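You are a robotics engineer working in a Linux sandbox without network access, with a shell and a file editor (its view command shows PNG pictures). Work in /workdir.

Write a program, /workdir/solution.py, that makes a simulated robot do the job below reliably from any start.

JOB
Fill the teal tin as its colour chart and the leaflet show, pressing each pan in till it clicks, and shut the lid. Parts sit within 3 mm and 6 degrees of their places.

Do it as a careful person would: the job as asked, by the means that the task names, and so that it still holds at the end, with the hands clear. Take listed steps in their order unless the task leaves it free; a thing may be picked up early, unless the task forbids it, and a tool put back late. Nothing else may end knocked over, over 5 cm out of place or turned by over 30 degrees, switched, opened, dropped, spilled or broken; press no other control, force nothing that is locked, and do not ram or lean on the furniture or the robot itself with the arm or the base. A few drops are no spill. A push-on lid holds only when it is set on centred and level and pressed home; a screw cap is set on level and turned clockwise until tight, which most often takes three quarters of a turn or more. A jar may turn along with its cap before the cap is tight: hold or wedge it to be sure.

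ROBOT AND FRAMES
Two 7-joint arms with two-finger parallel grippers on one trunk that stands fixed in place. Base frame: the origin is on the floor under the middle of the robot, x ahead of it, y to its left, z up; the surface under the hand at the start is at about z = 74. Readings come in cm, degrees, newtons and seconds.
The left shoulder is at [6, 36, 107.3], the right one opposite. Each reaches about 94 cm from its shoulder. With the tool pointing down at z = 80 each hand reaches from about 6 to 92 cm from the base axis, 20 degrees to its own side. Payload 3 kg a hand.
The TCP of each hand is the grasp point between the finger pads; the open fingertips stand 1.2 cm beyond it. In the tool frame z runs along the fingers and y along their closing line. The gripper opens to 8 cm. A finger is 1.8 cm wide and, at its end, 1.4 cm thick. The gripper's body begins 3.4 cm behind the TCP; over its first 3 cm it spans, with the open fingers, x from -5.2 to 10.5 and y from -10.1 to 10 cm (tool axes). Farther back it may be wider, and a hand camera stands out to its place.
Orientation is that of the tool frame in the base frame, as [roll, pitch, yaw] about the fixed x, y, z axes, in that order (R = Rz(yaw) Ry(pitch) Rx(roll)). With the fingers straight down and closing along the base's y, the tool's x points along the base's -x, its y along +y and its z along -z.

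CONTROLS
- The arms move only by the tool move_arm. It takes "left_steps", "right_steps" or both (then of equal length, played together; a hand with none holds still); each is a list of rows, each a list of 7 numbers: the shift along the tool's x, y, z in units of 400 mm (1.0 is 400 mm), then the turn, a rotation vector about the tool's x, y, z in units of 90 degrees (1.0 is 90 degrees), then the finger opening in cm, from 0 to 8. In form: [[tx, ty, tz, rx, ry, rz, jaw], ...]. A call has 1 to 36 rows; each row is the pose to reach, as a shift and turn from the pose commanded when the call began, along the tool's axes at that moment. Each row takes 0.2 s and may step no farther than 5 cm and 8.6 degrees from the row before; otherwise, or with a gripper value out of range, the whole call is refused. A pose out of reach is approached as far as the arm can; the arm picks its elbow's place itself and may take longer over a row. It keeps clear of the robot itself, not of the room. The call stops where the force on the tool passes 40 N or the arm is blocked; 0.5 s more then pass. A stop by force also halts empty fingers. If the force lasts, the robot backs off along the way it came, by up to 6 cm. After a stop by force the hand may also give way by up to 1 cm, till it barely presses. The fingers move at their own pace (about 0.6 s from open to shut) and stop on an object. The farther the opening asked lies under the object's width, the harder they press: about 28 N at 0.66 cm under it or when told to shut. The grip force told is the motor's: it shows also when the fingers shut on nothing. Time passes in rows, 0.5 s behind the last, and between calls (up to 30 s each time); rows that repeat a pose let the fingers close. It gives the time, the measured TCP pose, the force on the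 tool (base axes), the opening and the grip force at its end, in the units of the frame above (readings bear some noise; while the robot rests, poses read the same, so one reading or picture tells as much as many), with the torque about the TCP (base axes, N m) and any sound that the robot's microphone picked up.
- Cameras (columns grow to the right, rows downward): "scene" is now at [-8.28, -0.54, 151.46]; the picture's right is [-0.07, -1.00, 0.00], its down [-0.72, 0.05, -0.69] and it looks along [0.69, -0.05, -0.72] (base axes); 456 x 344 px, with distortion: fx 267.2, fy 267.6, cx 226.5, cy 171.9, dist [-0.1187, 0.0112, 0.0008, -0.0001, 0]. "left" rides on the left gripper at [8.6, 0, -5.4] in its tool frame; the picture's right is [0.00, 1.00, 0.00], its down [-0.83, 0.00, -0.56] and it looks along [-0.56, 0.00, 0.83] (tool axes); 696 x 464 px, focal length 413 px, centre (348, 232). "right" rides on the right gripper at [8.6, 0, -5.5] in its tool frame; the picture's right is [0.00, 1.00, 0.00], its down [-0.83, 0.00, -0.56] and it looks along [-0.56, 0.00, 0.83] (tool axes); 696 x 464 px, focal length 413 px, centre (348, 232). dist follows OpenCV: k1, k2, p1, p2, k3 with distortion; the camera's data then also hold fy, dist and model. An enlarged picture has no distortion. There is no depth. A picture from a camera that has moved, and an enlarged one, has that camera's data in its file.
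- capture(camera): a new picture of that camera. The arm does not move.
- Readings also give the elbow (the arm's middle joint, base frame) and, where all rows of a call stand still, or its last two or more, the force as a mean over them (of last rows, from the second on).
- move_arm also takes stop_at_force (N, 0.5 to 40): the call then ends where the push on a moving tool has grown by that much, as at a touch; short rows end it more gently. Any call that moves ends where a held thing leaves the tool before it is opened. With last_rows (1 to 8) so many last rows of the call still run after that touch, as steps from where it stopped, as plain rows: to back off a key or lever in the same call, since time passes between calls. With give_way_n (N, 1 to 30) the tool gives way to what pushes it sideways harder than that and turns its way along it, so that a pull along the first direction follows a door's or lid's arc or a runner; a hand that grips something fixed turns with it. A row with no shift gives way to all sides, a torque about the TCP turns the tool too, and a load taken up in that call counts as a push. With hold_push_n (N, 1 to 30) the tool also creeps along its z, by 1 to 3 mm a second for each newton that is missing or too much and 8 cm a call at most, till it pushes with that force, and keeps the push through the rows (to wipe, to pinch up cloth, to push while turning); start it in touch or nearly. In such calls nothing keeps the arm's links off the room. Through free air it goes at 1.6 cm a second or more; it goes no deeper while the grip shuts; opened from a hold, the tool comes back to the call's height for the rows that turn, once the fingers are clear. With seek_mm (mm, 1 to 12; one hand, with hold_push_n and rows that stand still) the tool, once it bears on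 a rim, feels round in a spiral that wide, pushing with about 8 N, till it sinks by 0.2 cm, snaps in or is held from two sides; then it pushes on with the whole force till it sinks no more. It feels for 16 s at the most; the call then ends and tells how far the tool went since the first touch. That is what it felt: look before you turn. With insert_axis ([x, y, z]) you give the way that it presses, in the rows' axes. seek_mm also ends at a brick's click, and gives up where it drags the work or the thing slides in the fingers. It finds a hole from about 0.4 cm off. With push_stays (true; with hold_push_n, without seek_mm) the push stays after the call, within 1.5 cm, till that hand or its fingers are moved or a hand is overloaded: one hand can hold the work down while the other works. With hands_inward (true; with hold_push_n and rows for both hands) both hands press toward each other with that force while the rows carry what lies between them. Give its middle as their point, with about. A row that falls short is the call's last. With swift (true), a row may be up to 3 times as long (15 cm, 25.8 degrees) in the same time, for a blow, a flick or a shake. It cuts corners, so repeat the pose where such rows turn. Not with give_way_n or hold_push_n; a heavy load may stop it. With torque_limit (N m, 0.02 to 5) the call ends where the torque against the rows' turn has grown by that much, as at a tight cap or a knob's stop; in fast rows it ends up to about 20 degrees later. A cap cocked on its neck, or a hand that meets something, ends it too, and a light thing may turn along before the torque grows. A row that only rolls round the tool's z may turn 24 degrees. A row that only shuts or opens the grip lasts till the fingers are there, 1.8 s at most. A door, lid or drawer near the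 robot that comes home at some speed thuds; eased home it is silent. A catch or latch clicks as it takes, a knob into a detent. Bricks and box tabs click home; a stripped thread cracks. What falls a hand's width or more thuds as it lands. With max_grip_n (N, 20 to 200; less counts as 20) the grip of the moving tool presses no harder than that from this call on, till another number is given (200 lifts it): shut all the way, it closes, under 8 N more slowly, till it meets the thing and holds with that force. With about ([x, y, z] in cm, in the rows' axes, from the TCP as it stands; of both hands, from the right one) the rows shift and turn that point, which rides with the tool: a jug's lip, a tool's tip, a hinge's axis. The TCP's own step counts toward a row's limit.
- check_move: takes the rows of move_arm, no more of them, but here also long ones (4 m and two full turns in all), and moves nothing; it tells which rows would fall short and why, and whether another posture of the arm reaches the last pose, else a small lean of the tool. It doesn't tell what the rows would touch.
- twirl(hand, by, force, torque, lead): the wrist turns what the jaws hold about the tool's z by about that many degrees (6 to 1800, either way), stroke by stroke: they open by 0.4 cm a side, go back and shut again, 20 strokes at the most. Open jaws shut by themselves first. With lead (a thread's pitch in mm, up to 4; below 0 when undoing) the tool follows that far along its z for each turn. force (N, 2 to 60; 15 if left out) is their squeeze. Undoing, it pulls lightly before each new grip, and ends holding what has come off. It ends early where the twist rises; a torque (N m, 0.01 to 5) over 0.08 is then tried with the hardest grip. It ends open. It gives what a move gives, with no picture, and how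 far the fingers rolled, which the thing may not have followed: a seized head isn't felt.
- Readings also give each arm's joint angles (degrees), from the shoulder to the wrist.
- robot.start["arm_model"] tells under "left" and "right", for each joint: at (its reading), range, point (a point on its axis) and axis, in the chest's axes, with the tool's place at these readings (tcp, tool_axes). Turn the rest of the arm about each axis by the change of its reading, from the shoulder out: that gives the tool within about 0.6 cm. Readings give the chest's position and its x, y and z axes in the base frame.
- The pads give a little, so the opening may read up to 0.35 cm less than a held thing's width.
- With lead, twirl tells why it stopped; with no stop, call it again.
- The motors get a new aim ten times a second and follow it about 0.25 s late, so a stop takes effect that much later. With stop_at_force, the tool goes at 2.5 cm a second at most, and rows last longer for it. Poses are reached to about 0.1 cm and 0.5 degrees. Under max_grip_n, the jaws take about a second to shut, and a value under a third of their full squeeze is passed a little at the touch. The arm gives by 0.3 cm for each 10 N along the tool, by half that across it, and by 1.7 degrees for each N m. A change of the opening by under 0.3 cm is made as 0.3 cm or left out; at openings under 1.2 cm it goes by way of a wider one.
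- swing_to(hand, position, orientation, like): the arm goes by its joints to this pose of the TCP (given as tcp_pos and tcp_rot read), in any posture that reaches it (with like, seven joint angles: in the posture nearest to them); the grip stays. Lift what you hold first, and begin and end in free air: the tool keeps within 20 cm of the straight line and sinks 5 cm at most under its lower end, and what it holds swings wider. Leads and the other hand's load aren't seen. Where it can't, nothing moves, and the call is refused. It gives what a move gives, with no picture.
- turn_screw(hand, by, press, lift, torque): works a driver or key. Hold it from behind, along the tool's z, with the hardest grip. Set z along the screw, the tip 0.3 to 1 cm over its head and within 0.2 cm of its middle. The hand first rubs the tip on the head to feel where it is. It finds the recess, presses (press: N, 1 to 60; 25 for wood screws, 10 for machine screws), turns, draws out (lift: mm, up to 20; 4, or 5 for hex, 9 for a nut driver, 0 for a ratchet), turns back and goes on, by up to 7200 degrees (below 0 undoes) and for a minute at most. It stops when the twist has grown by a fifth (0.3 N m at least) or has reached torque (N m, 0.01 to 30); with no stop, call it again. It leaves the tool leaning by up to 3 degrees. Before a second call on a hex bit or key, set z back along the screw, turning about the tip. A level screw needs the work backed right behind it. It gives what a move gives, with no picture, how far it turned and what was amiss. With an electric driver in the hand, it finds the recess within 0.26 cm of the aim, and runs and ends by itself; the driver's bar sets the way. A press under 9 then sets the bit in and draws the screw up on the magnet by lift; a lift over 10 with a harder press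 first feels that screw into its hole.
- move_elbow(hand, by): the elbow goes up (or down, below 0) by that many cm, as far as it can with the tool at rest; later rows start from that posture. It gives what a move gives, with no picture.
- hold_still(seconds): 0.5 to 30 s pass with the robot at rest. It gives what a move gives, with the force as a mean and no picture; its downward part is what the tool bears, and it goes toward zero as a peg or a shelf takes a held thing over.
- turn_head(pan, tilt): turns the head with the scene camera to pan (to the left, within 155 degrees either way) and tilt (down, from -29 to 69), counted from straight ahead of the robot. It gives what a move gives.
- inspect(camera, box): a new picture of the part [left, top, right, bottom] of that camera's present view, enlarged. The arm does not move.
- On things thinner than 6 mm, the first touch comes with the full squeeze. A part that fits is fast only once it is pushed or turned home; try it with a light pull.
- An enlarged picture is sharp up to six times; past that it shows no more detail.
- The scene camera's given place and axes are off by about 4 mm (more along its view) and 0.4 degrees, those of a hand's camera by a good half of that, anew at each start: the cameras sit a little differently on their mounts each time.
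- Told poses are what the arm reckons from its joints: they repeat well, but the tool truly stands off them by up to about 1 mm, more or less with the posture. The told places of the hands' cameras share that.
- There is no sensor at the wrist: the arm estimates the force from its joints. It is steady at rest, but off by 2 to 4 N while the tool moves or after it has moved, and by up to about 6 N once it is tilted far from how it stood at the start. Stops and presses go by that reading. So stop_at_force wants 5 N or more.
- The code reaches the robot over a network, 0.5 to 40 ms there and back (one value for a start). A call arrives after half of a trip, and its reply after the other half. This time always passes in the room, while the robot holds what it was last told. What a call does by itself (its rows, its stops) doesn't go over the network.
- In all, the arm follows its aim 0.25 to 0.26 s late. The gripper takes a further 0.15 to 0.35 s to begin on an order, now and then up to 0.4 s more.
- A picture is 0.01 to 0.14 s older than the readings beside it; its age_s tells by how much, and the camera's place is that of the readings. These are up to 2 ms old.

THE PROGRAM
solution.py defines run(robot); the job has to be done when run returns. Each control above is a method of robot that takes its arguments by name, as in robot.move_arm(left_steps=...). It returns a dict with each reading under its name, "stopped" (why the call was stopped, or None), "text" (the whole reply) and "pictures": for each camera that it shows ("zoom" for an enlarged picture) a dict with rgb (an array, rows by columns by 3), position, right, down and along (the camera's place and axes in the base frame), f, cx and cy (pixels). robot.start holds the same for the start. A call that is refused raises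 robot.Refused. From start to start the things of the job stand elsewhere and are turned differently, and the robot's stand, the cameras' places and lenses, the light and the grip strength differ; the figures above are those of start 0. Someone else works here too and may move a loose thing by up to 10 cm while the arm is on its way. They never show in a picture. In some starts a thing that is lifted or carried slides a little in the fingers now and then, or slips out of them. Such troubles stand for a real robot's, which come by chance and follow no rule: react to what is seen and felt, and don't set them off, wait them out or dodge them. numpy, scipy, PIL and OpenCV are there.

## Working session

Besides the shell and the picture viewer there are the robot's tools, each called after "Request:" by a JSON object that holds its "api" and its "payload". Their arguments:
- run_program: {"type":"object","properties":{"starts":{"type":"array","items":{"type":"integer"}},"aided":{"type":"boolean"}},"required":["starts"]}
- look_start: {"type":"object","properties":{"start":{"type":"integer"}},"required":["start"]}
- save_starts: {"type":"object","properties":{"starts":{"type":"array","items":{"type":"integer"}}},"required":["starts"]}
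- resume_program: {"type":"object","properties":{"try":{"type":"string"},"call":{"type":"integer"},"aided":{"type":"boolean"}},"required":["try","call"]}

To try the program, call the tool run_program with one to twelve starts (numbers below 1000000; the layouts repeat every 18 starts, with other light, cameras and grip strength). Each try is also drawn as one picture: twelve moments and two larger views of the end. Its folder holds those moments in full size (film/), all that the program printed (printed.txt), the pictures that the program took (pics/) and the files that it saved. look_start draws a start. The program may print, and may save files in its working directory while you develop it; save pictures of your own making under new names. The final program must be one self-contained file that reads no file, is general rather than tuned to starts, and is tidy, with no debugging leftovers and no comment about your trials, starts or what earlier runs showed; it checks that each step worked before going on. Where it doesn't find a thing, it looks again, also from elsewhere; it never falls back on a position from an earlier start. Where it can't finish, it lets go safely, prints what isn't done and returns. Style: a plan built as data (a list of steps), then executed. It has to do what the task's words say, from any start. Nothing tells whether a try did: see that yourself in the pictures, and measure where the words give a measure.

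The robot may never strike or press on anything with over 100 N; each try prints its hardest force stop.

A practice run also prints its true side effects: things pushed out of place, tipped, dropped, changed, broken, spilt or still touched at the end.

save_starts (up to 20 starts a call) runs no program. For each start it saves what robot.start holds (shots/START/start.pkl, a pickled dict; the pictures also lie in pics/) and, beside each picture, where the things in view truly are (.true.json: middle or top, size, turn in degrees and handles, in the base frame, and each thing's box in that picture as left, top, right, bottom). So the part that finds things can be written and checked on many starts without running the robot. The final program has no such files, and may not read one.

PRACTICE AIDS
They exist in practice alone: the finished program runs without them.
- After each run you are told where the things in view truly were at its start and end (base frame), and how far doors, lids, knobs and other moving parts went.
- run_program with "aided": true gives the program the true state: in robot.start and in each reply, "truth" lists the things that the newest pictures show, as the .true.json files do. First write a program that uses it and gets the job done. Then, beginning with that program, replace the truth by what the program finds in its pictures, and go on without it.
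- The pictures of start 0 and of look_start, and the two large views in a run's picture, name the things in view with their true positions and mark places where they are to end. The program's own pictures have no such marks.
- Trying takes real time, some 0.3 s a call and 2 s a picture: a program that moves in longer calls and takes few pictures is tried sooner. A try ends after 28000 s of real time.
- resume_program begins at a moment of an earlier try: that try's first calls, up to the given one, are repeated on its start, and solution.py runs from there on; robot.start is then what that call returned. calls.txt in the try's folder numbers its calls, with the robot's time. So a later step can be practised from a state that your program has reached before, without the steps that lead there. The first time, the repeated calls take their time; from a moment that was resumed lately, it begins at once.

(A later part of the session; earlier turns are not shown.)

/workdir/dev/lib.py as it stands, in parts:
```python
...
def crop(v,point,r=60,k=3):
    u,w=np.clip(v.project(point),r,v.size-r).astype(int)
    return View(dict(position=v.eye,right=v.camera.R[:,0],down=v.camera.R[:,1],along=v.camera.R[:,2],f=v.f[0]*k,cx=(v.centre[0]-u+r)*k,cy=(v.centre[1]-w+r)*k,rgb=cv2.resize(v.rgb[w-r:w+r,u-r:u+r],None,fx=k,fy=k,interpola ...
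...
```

View /workdir/runs/043_start133/film.png

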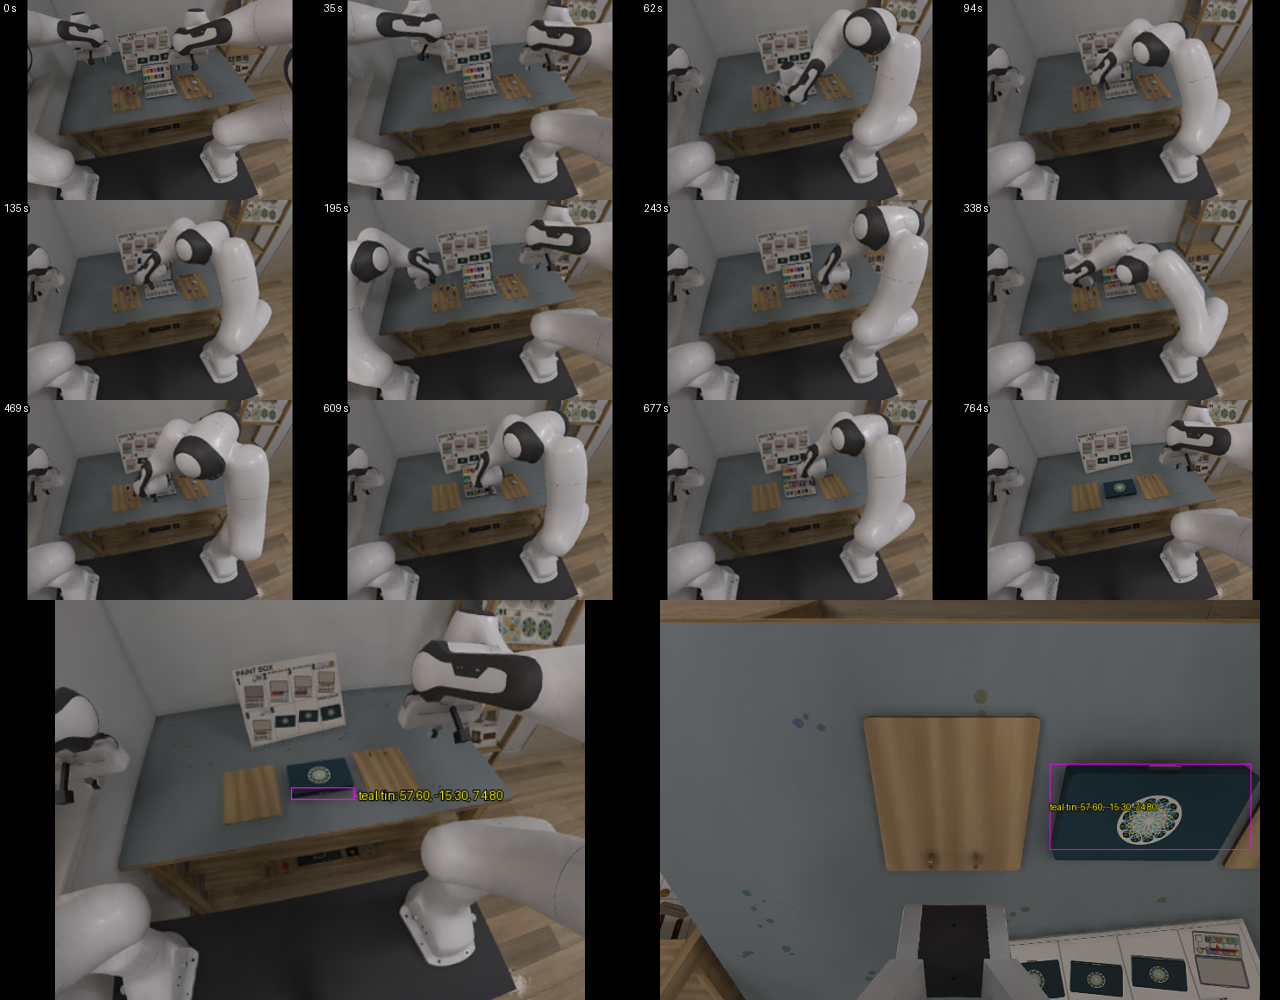

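```bash
cd /workdir && cat > /tmp/ends043.py <<'EOF'
import numpy as np
from PIL import Image, ImageDraw
E = {
129:((63.3,-17.2,97),dict(eraser=(65.8,-8.4,-84),brush=(63.3,-17.2,96),green=(67.5,-23.3,96),red=(60.3,-21.4,-84),grey=(66.6,-15.2,97),blue=(59.3,-13.4,96),yellow=(60.9,-26.8,-84),brown=(66.9,-17.9,-83),pink=(60.0,-18.7,-82),black=(66.3,-12.6,97),teal=(67.8,-26.0,96),purple=(59.6,-16.0,-84),beige=(67.2,-20.6,97),orange=(60.6,-24.1,97),gold=(58.9,-9.2,None))),
130:((63.0,-4.1,-89),dict(eraser=(59.6,-12.6,-89),brush=(62.9,-4.1,-89),green=(59.4,2.4,-89),red=(66.4,-0.2,91),grey=(59.5,-5.7,-89),blue=(66.5,-8.3,-89),yellow=(66.3,5.2,91),brown=(59.5,-3.0,-89),pink=(66.5,-2.9,91),black=(59.5,-8.4,91),teal=(59.3,5.1,-89),purple=(66.5,-5.6,91),beige=(59.4,-0.3,91),orange=(66.4,2.5,-89),gold=(66.6,-12.5,None))),
131:((66.7,-15.4,4),dict(eraser=(75.4,-18.3,4),brush=(66.8,-15.5,4),green=(60.5,-19.4,5),red=(62.6,-12.2,-176),grey=(68.6,-18.8,-176),blue=(70.7,-11.6,-175),yellow=(57.3,-12.6,-175),brown=(65.9,-19.0,4),pink=(65.3,-12.0,4),black=(71.2,-18.6,-175),teal=(57.8,-19.6,4),purple=(68.0,-11.8,4),beige=(63.2,-19.2,3),orange=(59.9,-12.4,4),gold=(74.9,-11.3,None))),
132:((73.4,-15.0,-99),dict(eraser=(68.6,-22.8,-99),brush=(73.4,-15.0,-99),green=(70.9,-8.0,82),red=(77.4,-11.8,-99),grey=(69.7,-16.0,-99),blue=(76.2,-19.8,-99),yellow=(78.3,-6.4,-98),brown=(70.1,-13.4,81),pink=(77.0,-14.4,81),black=(69.2,-18.7,-99),teal=(71.3,-5.4,81),purple=(76.6,-17.1,81),beige=(70.5,-10.7,81),orange=(77.8,-9.1,80),gold=(75.5,-23.9,None))),
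133:((57.6,-15.3,-91),dict(eraser=(53.9,-23.7,-91),brush=(57.6,-15.2,-91),green=(54.2,-8.7,90),red=(61.1,-11.5,-91),grey=(54.1,-16.8,89),blue=(61.0,-19.6,-91),yellow=(61.2,-6.1,-91),brown=(54.1,-14.1,-91),pink=(61.1,-14.2,-90),black=(54.0,-19.5,-91),teal=(54.2,-6.0,89),purple=(61.1,-16.9,-91),beige=(54.1,-11.4,-90),orange=(61.2,-8.8,90),gold=(61.0,-23.8,None))),
134:((67.9,-5.6,-90),dict(eraser=(64.4,-14.1,-90),brush=(68.0,-5.6,-91),green=(64.5,0.9,90),red=(71.5,-1.8,-90),grey=(64.4,-7.2,89),blue=(71.4,-9.9,89),yellow=(71.5,3.6,-90),brown=(64.5,-4.5,90),pink=(71.5,-4.5,-90),black=(64.4,-9.9,89),teal=(64.5,3.6,-90),purple=(71.4,-7.2,90),beige=(64.5,-1.8,89),orange=(71.5,0.9,-90),gold=(71.4,-14.1,None))),
135:((62.8,-10.4,-90),dict(eraser=(59.3,-18.8,-91),brush=(62.8,-10.4,-91),green=(59.3,-3.8,-90),red=(66.3,-6.6,-91),grey=(59.3,-11.9,90),blue=(66.3,-14.7,89),yellow=(66.4,-1.2,-90),brown=(59.3,-9.2,-91),pink=(66.3,-9.3,90),black=(59.3,-14.6,-90),teal=(59.4,-1.1,-90),purple=(66.3,-12.0,-90),beige=(59.3,-6.5,-91),orange=(66.3,-3.9,90),gold=(66.2,-18.9,None))),
136:((70.3,-6.3,-98),dict(eraser=(65.7,-14.3,82),brush=(70.3,-6.3,-98),green=(67.7,0.6,82),red=(74.3,-3.0,-98),grey=(66.6,-7.4,82),blue=(73.2,-11.0,82),yellow=(75.0,2.3,-97),brown=(67.0,-4.8,-97),pink=(73.9,-5.7,-98),black=(66.2,-10.1,-98),teal=(68.1,3.3,82),purple=(73.5,-8.4,82),beige=(67.3,-2.1,82),orange=(74.6,-0.3,83),gold=(72.6,-15.2,None))),
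137:((70.3,-15.4,-95),dict(eraser=(66.1,-23.6,86),brush=(70.3,-15.3,-94),green=(67.3,-8.6,-95),red=(74.1,-11.9,-95),grey=(66.7,-16.7,-95),blue=(73.5,-20.0,-95),yellow=(74.5,-6.5,86),brown=(66.9,-14.0,-95),pink=(73.9,-14.6,85),black=(66.5,-19.4,-94),teal=(67.6,-5.9,-95),purple=(73.7,-17.3,85),beige=(67.1,-11.3,-94),orange=(74.3,-9.2,85),gold=(73.1,-24.1,None))),
138:((72.5,-15.6,-95),dict(eraser=(68.3,-23.8,-95),brush=(72.4,-15.7,-95),green=(69.5,-8.9,-95),red=(76.3,-12.1,85),grey=(68.8,-16.9,-95),blue=(75.6,-20.2,-95),yellow=(76.7,-6.7,85),brown=(69.1,-14.2,85),pink=(76.0,-14.8,-94),black=(68.6,-19.6,-95),teal=(69.7,-6.2,85),purple=(75.8,-17.5,86),beige=(69.3,-11.6,86),orange=(76.5,-9.4,85),gold=(75.3,-24.4,None))),
139:((70.3,-1.8,-98),dict(eraser=(65.6,-9.7,-98),brush=(70.3,-1.9,-98),green=(67.7,5.1,-98),red=(74.3,1.4,-98),grey=(66.6,-2.9,-98),blue=(73.1,-6.6,83),yellow=(75.0,6.8,83),brown=(66.9,-0.2,-98),pink=(73.9,-1.2,82),black=(66.2,-5.6,82),teal=(68.1,7.8,82),purple=(73.5,-3.9,82),beige=(67.3,2.4,-98),orange=(74.6,4.1,82),gold=(72.5,-10.7,None))),
140:((57.7,-15.3,-90),dict(eraser=(54.2,-23.7,90),brush=(57.7,-15.2,-90),green=(54.2,-8.7,90),red=(61.2,-11.5,90),grey=(54.2,-16.8,-91),blue=(61.2,-19.6,-90),yellow=(61.2,-6.1,-90),brown=(54.2,-14.1,-90),pink=(61.2,-14.2,-90),black=(54.2,-19.5,90),teal=(54.2,-6.0,90),purple=(61.2,-16.9,90),beige=(54.2,-11.4,90),orange=(61.2,-8.8,89),gold=(61.1,-23.8,None))),
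}
T={}
for i,n in enumerate("yellow orange red pink purple blue".split()): T[n]=(-9.25+2.7*i,3.5)
for i,n in enumerate("teal green beige brown grey black".split()): T[n]=(-9.25+2.7*i,-3.5)
T.update(gold=(8.45,3.5),eraser=(8.45,-3.5),brush=(0,0))
for s,((x,y,a),P) in E.items():
    c,sn=np.cos(np.radians(a)),np.sin(np.radians(a)); R=np.array([[c,-sn],[sn,c]])
    d={n:np.linalg.norm(R.T@(np.array(p[:2])-(x,y))-T[n]) for n,p in P.items()}
    ang={n:abs((p[2]-a+(180 if n=='brush' else 90))%(360 if n=='brush' else 180)-(180 if n=='brush' else 90)) for n,p in P.items() if p[2] is not None}
    w=max(d,key=d.get); print(s,len(P),'worst %.2f cm (%s)'%(d[w],w),'worst turn',max(ang.values()))
out=Image.new('RGB',(4*400,3*300))
for k,s in enumerate(E):
    im=Image.open(f'runs/043_start{s}/film.png').convert('RGB').crop((55,600,585,1000)).resize((400,300),Image.LANCZOS)
    im=im.point(lambda v:min(255,int(255*(v/255)**0.7)))
    ImageDraw.Draw(im).text((4,4),str(s),fill=(255,255,0)); out.paste(im,(k%4*400,k//4*300))
out.save('/tmp/ends043.png')
EOF
python /tmp/ends043.py; cmp solution.py runs/043_start140/solution.py && echo same; for s in 129 130 131 132 133 134 135 136 137 138 139 140; do echo -n "$s: clicks "; grep -c -i "click" runs/043_start$s/calls.txt | tr '\n' ' '; echo -n " thuds "; grep -c -i "thud" runs/043_start$s/calls.txt; done; tail -n 8 runs/043_start133/calls.txt | cut -c1-220
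```

```text
129 15 worst 0.11 cm (gold) worst turn 1
130 15 worst 0.10 cm (brush) worst turn 0
131 15 worst 0.14 cm (brush) worst turn 1
132 15 worst 0.12 cm (teal) worst turn 1
133 15 worst 0.10 cm (brush) worst turn 1
134 15 worst 0.11 cm (yellow) worst turn 1
135 15 worst 0.11 cm (yellow) worst turn 1
136 15 worst 0.13 cm (eraser) worst turn 1
137 15 worst 0.10 cm (blue) worst turn 1
138 15 worst 0.17 cm (teal) worst turn 1
139 15 worst 0.13 cm (blue) worst turn 1
140 15 worst 0.11 cm (gold) worst turn 1
same
129: clicks 0  thuds 0
130: clicks 0  thuds 0
131: clicks 0  thuds 0
132: clicks 0  thuds 0
133: clicks 0  thuds 0
134: clicks 0  thuds 0
135: clicks 0  thuds 0
136: clicks 0  thuds 0
137: clicks 0  thuds 0
138: clicks 0  thuds 0
139: clicks 0  thuds 0
140: clicks 0  thuds 0
602 747.6 s move_arm
603 751.3 s move_arm
604 752.7 s move_arm
605 753.6 s move_arm
606 756.7 s move_arm
607 758.9 s move_arm
608 761.8 s move_arm
609 763.8 s swing_to
```

View /tmp/ends043.png

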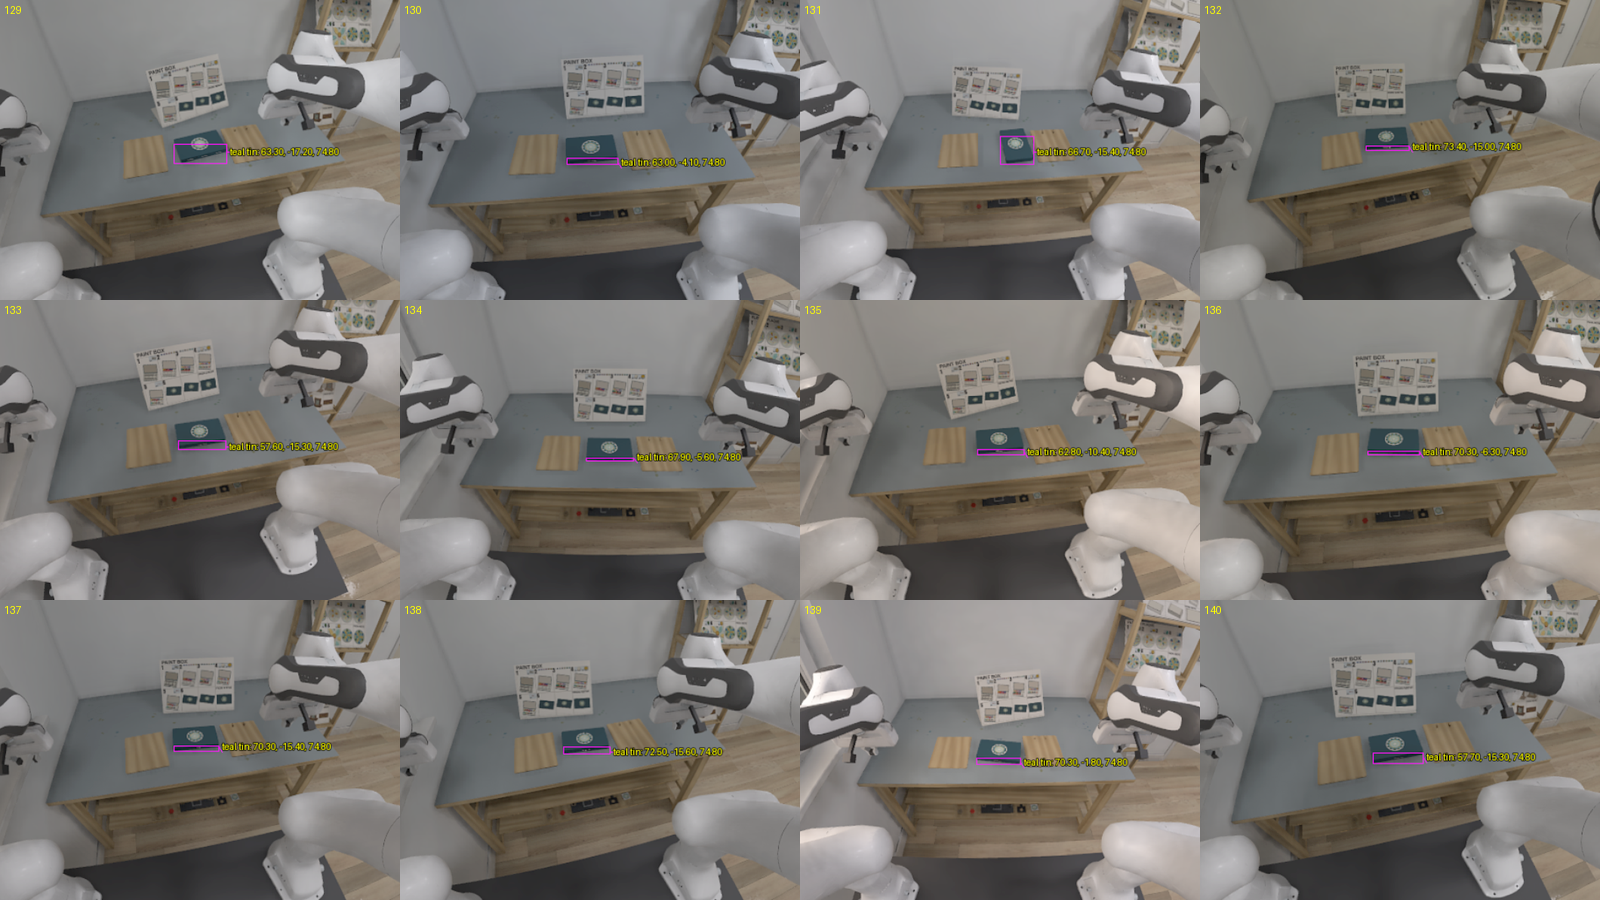

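```bash
cd /workdir && cat src/90_plan.py && grep -n -i "click" solution.py
```

```text
# ---------------------------------------------------------------- the plan

Step = namedtuple("Step", "what action args", defaults=[()])
ATTEMPTS = 10


def make_plan(worker):
    tin = worker.tin
    plan = [Step("measure the hand cameras", worker.find_lenses),
            Step("survey the table", worker.survey_table),
            Step("find the tin", worker.locate_tin),
            Step("read the colour chart", worker.read_chart),
            Step("find the parts", worker.find_all),
            Step("bring the tin within reach", worker.bring_tin_near)]
    for well in tin.wells:
        plan.append(Step(f"set in the {well.name}", worker.fill, (well,)))
        if well.kind.rim:
            plan.append(Step(f"press in the {well.name}", worker.press, (well,)))
    return plan + [Step("find the filled tin", worker.locate_tin),
                   Step("listen for the lid's catch", worker.listen),
                   Step("lower the lid", worker.lower_lid),
                   Step("press the lid shut", worker.snap_lid),
                   Step("clear the hands", worker.clear_hands)]


def carry_out(step, worker):
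    """Does one step, anew after each trouble; tells whether it is done."""
    for attempt in range(ATTEMPTS):
        try:
            step.action(*step.args)
            return True
        except Trouble as trouble:
            print(f"{step.what}: {trouble}")
            worker.recover(again=attempt > 1)
    return False


def run(robot):
    worker = Worker(robot)
    plan = make_plan(worker)
    for index, step in enumerate(plan):
        if not carry_out(step, worker):
            carry_out(plan[-1], worker)
            print("Not done: " + "; ".join(rest.what for rest in plan[index:-1] or plan[-1:]))
            return
    print("The tin is filled and shut.")
2176:    def clicked(self):
2177:        """Whether anything has clicked home since the listening began."""
2178:        return any("click" in sound or "snap" in sound for arm in self.arms for sound in arm.sounds)
2181:        """Presses on a point with shut fingers, ever harder up to `most`, till it has clicked; tells whether it has."""
2188:                if self.clicked():
2197:        """Presses a pan in till it clicks; one that lies fully down and yields to no push is home already."""
2208:            raise Trouble(f"the {well.name} does not click")
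2276:            raise Trouble("the lid does not click shut")
```

```bash
cd /workdir && cat src/80_worker.py | head -c 29000
```

```text
# ---------------------------------------------------------------- the work

TOUCH = 8.0


class Worker(Scout):
    """Takes the parts, sets them in and shuts the lid."""

    # --- taking and setting down

    def mind_load(self):
        """Makes sure that the hand still holds its part."""
        load = self.load
        if load and load.arm.opening < width_in(load.part.kind, load.held.inv()) - 0.6:
            self.hints.append(load.arm.pose.p)
            self.load = None
            raise Trouble(f"the {load.part.kind.name} has slipped from the fingers")

    def weigh_up(self, view=None):
        """Measures how the part sits in the hand; tells whether it shows there."""
        self.mind_load()
        load = self.load
        arm, part = load.arm, load.part
        view = view or arm.see(arm.pose(load.held.p), 3 + 2 * np.linalg.norm(part.kind.half))
        guess = view.tool @ load.held
        fit = fit_edges(part.kind, guess, [view], (0.1, 0.05, 0.04), (0.4, 0.4, 0.4, 8, 8, 8))
        for x, z, turn in itertools.product((0, -0.5, 0.5), (0, 0.4), (0, -15, 15)):
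            if fit.score > 0.85:
                break
            start = Pose(guess.p + view.tool.R @ (x, 0, z), rot(view.tool.R[:, 1], turn) @ guess.R)
            other = fit_edges(part.kind, start, [view], (0.4, 0.2, 0.1, 0.04), (1, 1, 1, 20, 20, 20))
            fit = other if other.score > fit.score + 0.03 else fit
        if fit.score > 0.5:
            part.pose = fit.pose
            if part.colour is None:
                read_paint(part, view)
            load.held = view.tool.inv() @ part.pose
        return fit.score > 0.5

    def lies_as_planned(self, arm, part):
        """Takes a last look at a part from above."""
        planned = part.pose
        if not self.check(arm, part):
            self.strike_out(part)
            raise Trouble(f"the {part.kind.name} is not where it was")
        return planned.gap(part.pose)[0] < 0.5 and planned.gap(part.pose)[1] < 6

    def sweep(self, part, arm, pose, shift):
        """Pushes a part along with shut fingers; afterwards it is looked for anew."""
        self.go(arm, pose.shifted(HOVER * UP), 0.0)
        if self.lies_as_planned(arm, part):
            self.strike_out(part)
            arm.grip(0)
            if arm.nudge(pose.p - arm.pose.p, stop_at_force=TOUCH) or arm.nudge(shift, stop_at_force=TOUCH):
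                raise Trouble("the fingers have met something")
            arm.nudge(HOVER * UP - 0.5 * unit(shift), step=1.0)

    def take(self, part, grasp):
        """Takes a part, unless it lies otherwise than planned for."""
        arm = grasp.arm
        part.tried.append(grasp.hold)
        self.go(arm, (part.pose @ grasp.hold).along((0, 0, -HOVER)), grasp.jaw)
        if not self.lies_as_planned(arm, part):
            part.tried.pop()
            return
        pose = part.pose @ grasp.hold
        arm.move(pose.along((0, 0, -1.8)))
        self.strike_out(part)
        if arm.nudge(pose.p - arm.pose.p, step=0.45, stop_at_force=TOUCH):
            raise Trouble("the fingers have met something")
        arm.arrive(pose)
        arm.grip(0)
        self.load = Load(arm, part, clamped(part.kind, arm.pose.inv() @ part.pose, arm.opening))
        self.mind_load()
        arm.nudge(CARRY * UP, step=1.0)
        if not self.weigh_up():
            raise Trouble(f"the {part.kind.name} does not show in the hand")
        self.hints.pop()

    def let_go(self, play):
        """Opens the fingers a little and draws them off; the part counts as lying where it was let go."""
        arm, part = self.load.arm, self.load.part
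        part.pose, self.load = arm.pose @ self.load.held, None
        self.bench.parts.append(part)
        arm.grip(arm.opening + 0.13 + play)
        arm.nudge(HOVER * UP, step=1.2)
        return part

    def put_down(self, well=None, shun=None):
        """Sets the held part down where it is better to take, upright if that can be done."""
        bench, load = self.bench, self.load
        arm, part = load.arm, load.part
        rank = min(upright_rank(part.kind, part.pose.R), 2)
        choices = [(max(rank, 1), well), (max(rank, 1), None), (3, None), (4, None)]
        pose = next(filter(None, (bench.landing(arm, part, load.held, *choice, shun) for choice in choices)), None)
        if not pose:
            raise Trouble(f"there is no place to put the {part.kind.name} down")
        self.go(arm, pose.shifted(2.5 * UP))
        self.weigh_up()
        spot = pose(load.held.p)
        floor = bench.ground().top(spot + 2 * UP)[0]
        tips = arm.pose(rectangle(0, 0, 0.9, arm.opening / 2 + 1.4) + TIP * UP)
        bottom = min(lowest(part.kind, arm.pose @ load.held), tips[:, 2].min())
        arm.nudge(UP * (floor + 0.1 - bottom), stop_at_force=TOUCH)
        self.let_go(1.0)
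        part.pose = at_rest(part.kind, part.pose, floor)
        self.find_again(arm, part)

    def find_again(self, arm, part):
        """Enters a part that was let go as the hand's camera shows it."""
        if not self.check(arm, part):
            self.strike_out(part)
            self.take_stock(arm, arm.see(part.pose.p, 14))

    def fetch(self, well):
        """Takes the part for a well, or first does what it takes to get at it."""
        bench, part = self.bench, self.find_for(well)
        if well.catches(self.tin.pose.inv() @ part.pose) and not bench.fine_grasp(part, well):
            arm = bench.setters(well)[0]
            self.hover_over(arm, well, HOVER)
            return self.settle(arm, well, part)
        grasp = bench.next_grasp(part, well)
        if grasp:
            return self.take(part, grasp)
        blocker = bench.blocker(part)
        grasp = blocker and bench.next_grasp(blocker, shun=part)
        if grasp:
            return self.take(blocker, grasp)
        sweep = not bench.can_take(part) and bench.sweep(part)
        if sweep:
            return self.sweep(part, *sweep)
        grasp = bench.any_grasp(part)
        if grasp:
            return self.take(part, grasp)
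        if not self.examine(part) and (self.tin.covers(part.pose.p) or not self.bring_tin_near(part)):
            raise Trouble(f"no hand gets at the part for the {well.name}")

    # --- filling the tin

    def set_in(self, well, entry):
        """Brings the held part over its well, steers it by both as one picture shows them, and lets it drop in."""
        def aim():
            pose = self.bench.entry(arm, well, load.held, -0.5, near=entry)
            if not pose:
                raise Trouble(f"the {kind.name} has shifted in the fingers")
            return pose

        def over(gap):
            pose = aim()
            return pose.shifted(UP * max(0.0, tin.pose.p[2] + gap - lowest(kind, pose @ load.held)))

        tin, load = self.tin, self.load
        arm, kind = load.arm, well.kind
        self.go_in_from_front(arm, over(CARRY))
        self.watch_tin(arm, well.seat.p * (1, 1, 0))
        self.weigh_up()
        for _ in range(3):
            arm.move(over(1.3), step=0.8)
            arm.nudge(over(0.7).p - arm.pose.p, stop_at_force=TOUCH)
            view = arm.see((tin.pose @ well.seat).p + 0.6 * UP, 4.5 + 2 * np.linalg.norm(kind.half))
            self.weigh_up(view)
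            self.watch_marks(view.behind(load.boxes().grown(0.05).at(view.tool)))
            if aim().gap(arm.pose)[1] < 1.3:
                break
        foot = load.held(kind.foot)
        arm.nudge(over(0.12)(foot) - arm.pose(foot), stop_at_force=TOUCH)
        arm.trim(foot, aim()(foot), 0.025)
        if arm.pose.p[2] > aim().p[2] + 0.06:
            arm.nudge(UP * (aim().p[2] - arm.pose.p[2]), step=0.2, stop_at_force=TOUCH)
        self.mind_load()
        self.settle(arm, well, self.let_go(0.4))

    def go_in_from_front(self, arm, pose):
        """To a pose over the tin; from outside it comes by the front, so as to carry little over the rest."""
        tin = self.tin
        gate = pose.shifted(tin.pose.R[:, 1] * (-Tin.HALF[1] - 2 - tin.pose.inv()(pose.p)[1]))
        if not tin.covers(arm.pose.p) and arm.room(Pose.stack([gate]), WIDE / 2, self.bench.obstacles())[0] > 0.9:
            self.go(arm, gate)
        self.go(arm, pose)

    def see_in(self, arm, well):
        """The pose, in the tin's frame, of the part in a well or on its rim; None if the camera shows none."""
        tin, kind = self.tin, well.kind
        if kind is BRUSH:
            self.look_at((tin.pose @ well.seat)(kind.hull), 24, [arm], facing=-tin.pose.R[:, 1])
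        self.watch_tin(arm, well.seat.p * (1, 1, 0))
        seat = tin.pose @ well.seat
        others = Boxes.union([w.kind.box.at(w.seat) for w in tin.wells if w.filled and w is not well])
        view = arm.see(seat.p + 0.5 * UP, 4.5 + 2 * np.linalg.norm(kind.half))
        fit = fit_in_well(kind, seat, view.behind((others + Tin.DECK).at(tin.pose)))
        return tin.pose.inv() @ fit.pose if fit.score > 0.65 else None

    def hover_over(self, arm, well, height):
        """Brings the shut fingertips to that height over the part in a well."""
        top = (self.tin.pose @ well.seat).p + well.kind.half[0 if well.kind is BRUSH else 2] * UP
        holds = fine_holds(Part(well.kind, well.seat))
        entry = self.bench.entry(arm, well, holds[0].inv()) or self.bench.entry(arm, well, holds[1].inv())
        self.go(arm, Pose(top + (TIP + height) * UP, entry.R), 0.0)
        arm.grip(0)
        return top

    def stroke(self, arm, well, part):
        """Wipes a part that has caught on the rim of its well inward and round, with shut fingers and a light push."""
        top = self.hover_over(arm, well, HOVER)
        inward = (top - part.pose(part.kind.foot) + 0.5 * part.pose.R[:, 2]) * (1, 1, 0)
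        arm.move(Pose((*top[:2], part.pose(part.kind.hull)[:, 2].max() + TIP + 0.1), arm.pose.R), step=1.0)
        way = [(0, 0, 0)] * 4 + [share * inward for share in (0.25, 0.5, 0.75, 1)]
        way += [inward + 0.12 * rot("z", turn) @ unit(inward) for turn in range(0, 361, 45)] + [inward]
        arm.play([Pose(np.array(shift) @ arm.pose.R) for shift in way], hold_push_n=6)
        arm.nudge(HOVER * UP, step=1.0)

    def settle(self, arm, well, part):
        """Counts a well as filled once its part shows in it, and helps a part in that has caught on the rim."""
        bench, tin = self.bench, self.tin
        part.pose = tin.pose @ well.seat
        for strokes_left in (2, 1, 0):
            pose = self.see_in(arm, well)
            if not pose:
                break
            if well.seats(pose):
                bench.parts = [other for other in bench.parts if not tin.covers(other.pose.p)]
                well.filled = True
                return
            part.pose = tin.pose @ pose
            if part.kind is BRUSH or not strokes_left or not well.catches(pose):
                break
            self.stroke(arm, well, part)
        self.find_again(arm, part)
        raise Trouble(f"the {part.kind.name} has not dropped into its place")

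    def fill(self, well):
        """Takes whatever step comes next on the part's way into its well, till it lies there."""
        for _ in range(12):
            if well.filled:
                return
            load, part = self.load, self.part_for(well)
            if not self.bench.setters(well):
                self.bring_tin_near()
            elif not load:
                self.fetch(well)
            elif load.part is not part:
                self.put_down(shun=part)
            elif entry := self.bench.entry(load.arm, well, load.held, 0.0):
                self.set_in(well, entry)
            else:
                self.put_down(well)
        raise Trouble(f"the part for the {well.name} does not get there")

    def listen(self):
        for arm in self.arms:
            arm.sounds.clear()

    def clicked(self):
        """Whether anything has clicked home since the listening began."""
        return any("click" in sound or "snap" in sound for arm in self.arms for sound in arm.sounds)

    def push_home(self, arm, top, depth, most):
        """Presses on a point with shut fingers, ever harder up to `most`, till it has clicked; tells whether it has."""
        arm.move(Pose(top + (TIP + 0.3) * UP, arm.pose.R), step=1.0)
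        free, pushed = arm.lift, 0.0
        try:
            for further in (0.3 + depth, *[0.2] * 8):
                stopped = arm.nudge(-further * UP, step=0.2, stop_at_force=30)
                pushed += further
                if self.clicked():
                    return True
                if stopped or arm.lift - free > most:
                    break
            return False
        finally:
            arm.nudge((pushed + 2.0) * UP, step=0.8)

    def press(self, well):
        """Presses a pan in till it clicks; one that lies fully down and yields to no push is home already."""
        self.fill(well)
        arm = self.bench.setters(well)[0]
        top = self.hover_over(arm, well, 1.65)
        self.listen()
        if any(self.push_home(arm, top + 0.15 * UP, 1.0, 30) for _ in range(2)):
            return
        pose = self.see_in(arm, well)
        if not (pose and well.seats(pose, pressed=True)):
            well.filled = False
            self.hints.append(top)
            raise Trouble(f"the {well.name} does not click")

    # --- the tin and its lid

    def bring_tin_near(self, *needed):
        """Shifts the tin, if the hands would not reach all of it or the parts round it; tells whether it did."""
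        bench = self.bench
        if self.load:
            self.put_down()
        for parts in ([part for part in bench.parts if bench.can_take(part, self.tin, *bench.parts)], needed):
            if bench.workable(0.5, parts):
                return False
            shift = bench.tin_shift(parts)
            if shift:
                self.drag_tin(*shift)
                return True
        raise Trouble("the tin cannot be brought within reach")

    def drag_tin(self, grasp, goal):
        """Pinches the tin's wall and slides the tin over the table."""
        tin, (arm, hold, jaw) = self.tin, grasp
        self.go(arm, (tin.pose @ hold).shifted(HOVER * UP), jaw)
        self.watch_tin(arm, hold.p * (1, 1, 0))
        arm.move((tin.pose @ hold).shifted(UP))
        for _ in range(3):
            if not arm.nudge((tin.pose @ hold).p - arm.pose.p, stop_at_force=TOUCH):
                break
            hold = hold.shifted(0.1 * UP)
        else:
            raise Trouble("the fingers have met the tin's wall")
        arm.grip(0)
        distance, angle = tin.pose.gap(goal)
        count = math.ceil(max(distance / 0.6, angle / 2.0, 1))
        try:
            arm.follow([tin.pose.toward(goal, (i + 1) / count) @ hold for i in range(count)])
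        finally:
            self.place_tin(arm.pose @ hold.inv())
            arm.grip(jaw)
            arm.nudge(HOVER * UP, step=1.0)
        self.locate_tin()

    def lid_way(self):
        way = self.bench.lid_push()
        if not way:
            raise Trouble("no hand gets at the lid")
        return way

    def lower_lid(self):
        """Pushes the lid over from behind, till it lies on its clasp."""
        if not self.bench.lid_push():
            self.bring_tin_near()
        arm, path = self.lid_way()
        self.go(arm, path[0], 0.0)
        arm.grip(0)
        try:
            arm.follow(arm.between(arm.pose, path[1], 1.0), stop_at_force=TOUCH)
            arm.follow(arm.between(arm.pose, path[2], 0.4) + path[3:])
        except Trouble:
            arm.nudge(UP * (path[0].p[2] + 2 - arm.pose.p[2]), step=2.0)
            raise
        self.tin.angle = Tin.AJAR

    def snap_lid(self):
        """Presses the lid home; its catch may have taken already, as it came down."""
        arm, path = self.lid_way()
        self.go(arm, path[-1], 0.0)
        top = np.array([*arm.pose.p[:2], self.tin.pose.p[2] + Tin.HINGE[2] + Tin.LID_DEPTH])
        if not self.push_home(arm, top + 1.4 * UP, 1.8, 25):
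            raise Trouble("the lid does not click shut")

    # --- when something goes wrong

    def recover(self, again):
        """Lifts the hands off whatever they met; after a bump, or when trouble comes again, looks round anew."""
        bumped = any(arm.reply["stopped"] for arm in self.arms)
        with suppress(Trouble):
            self.mind_load()
        for arm in self.arms:
            if arm.pose.p[2] < self.bench.table + 8:
                with suppress(Trouble):
                    if not self.load and arm.opening > arm.jaw + 0.3:
                        arm.grip(arm.opening + 1.0)
                    arm.nudge(3 * UP, step=1.0)
        if (bumped or again) and self.tin.pose and self.tin.angle > Tin.AJAR:
            with suppress(Trouble):
                self.park()
                self.locate_tin()

    def clear_hands(self):
        if self.load:
            self.put_down()
        self.park()
```

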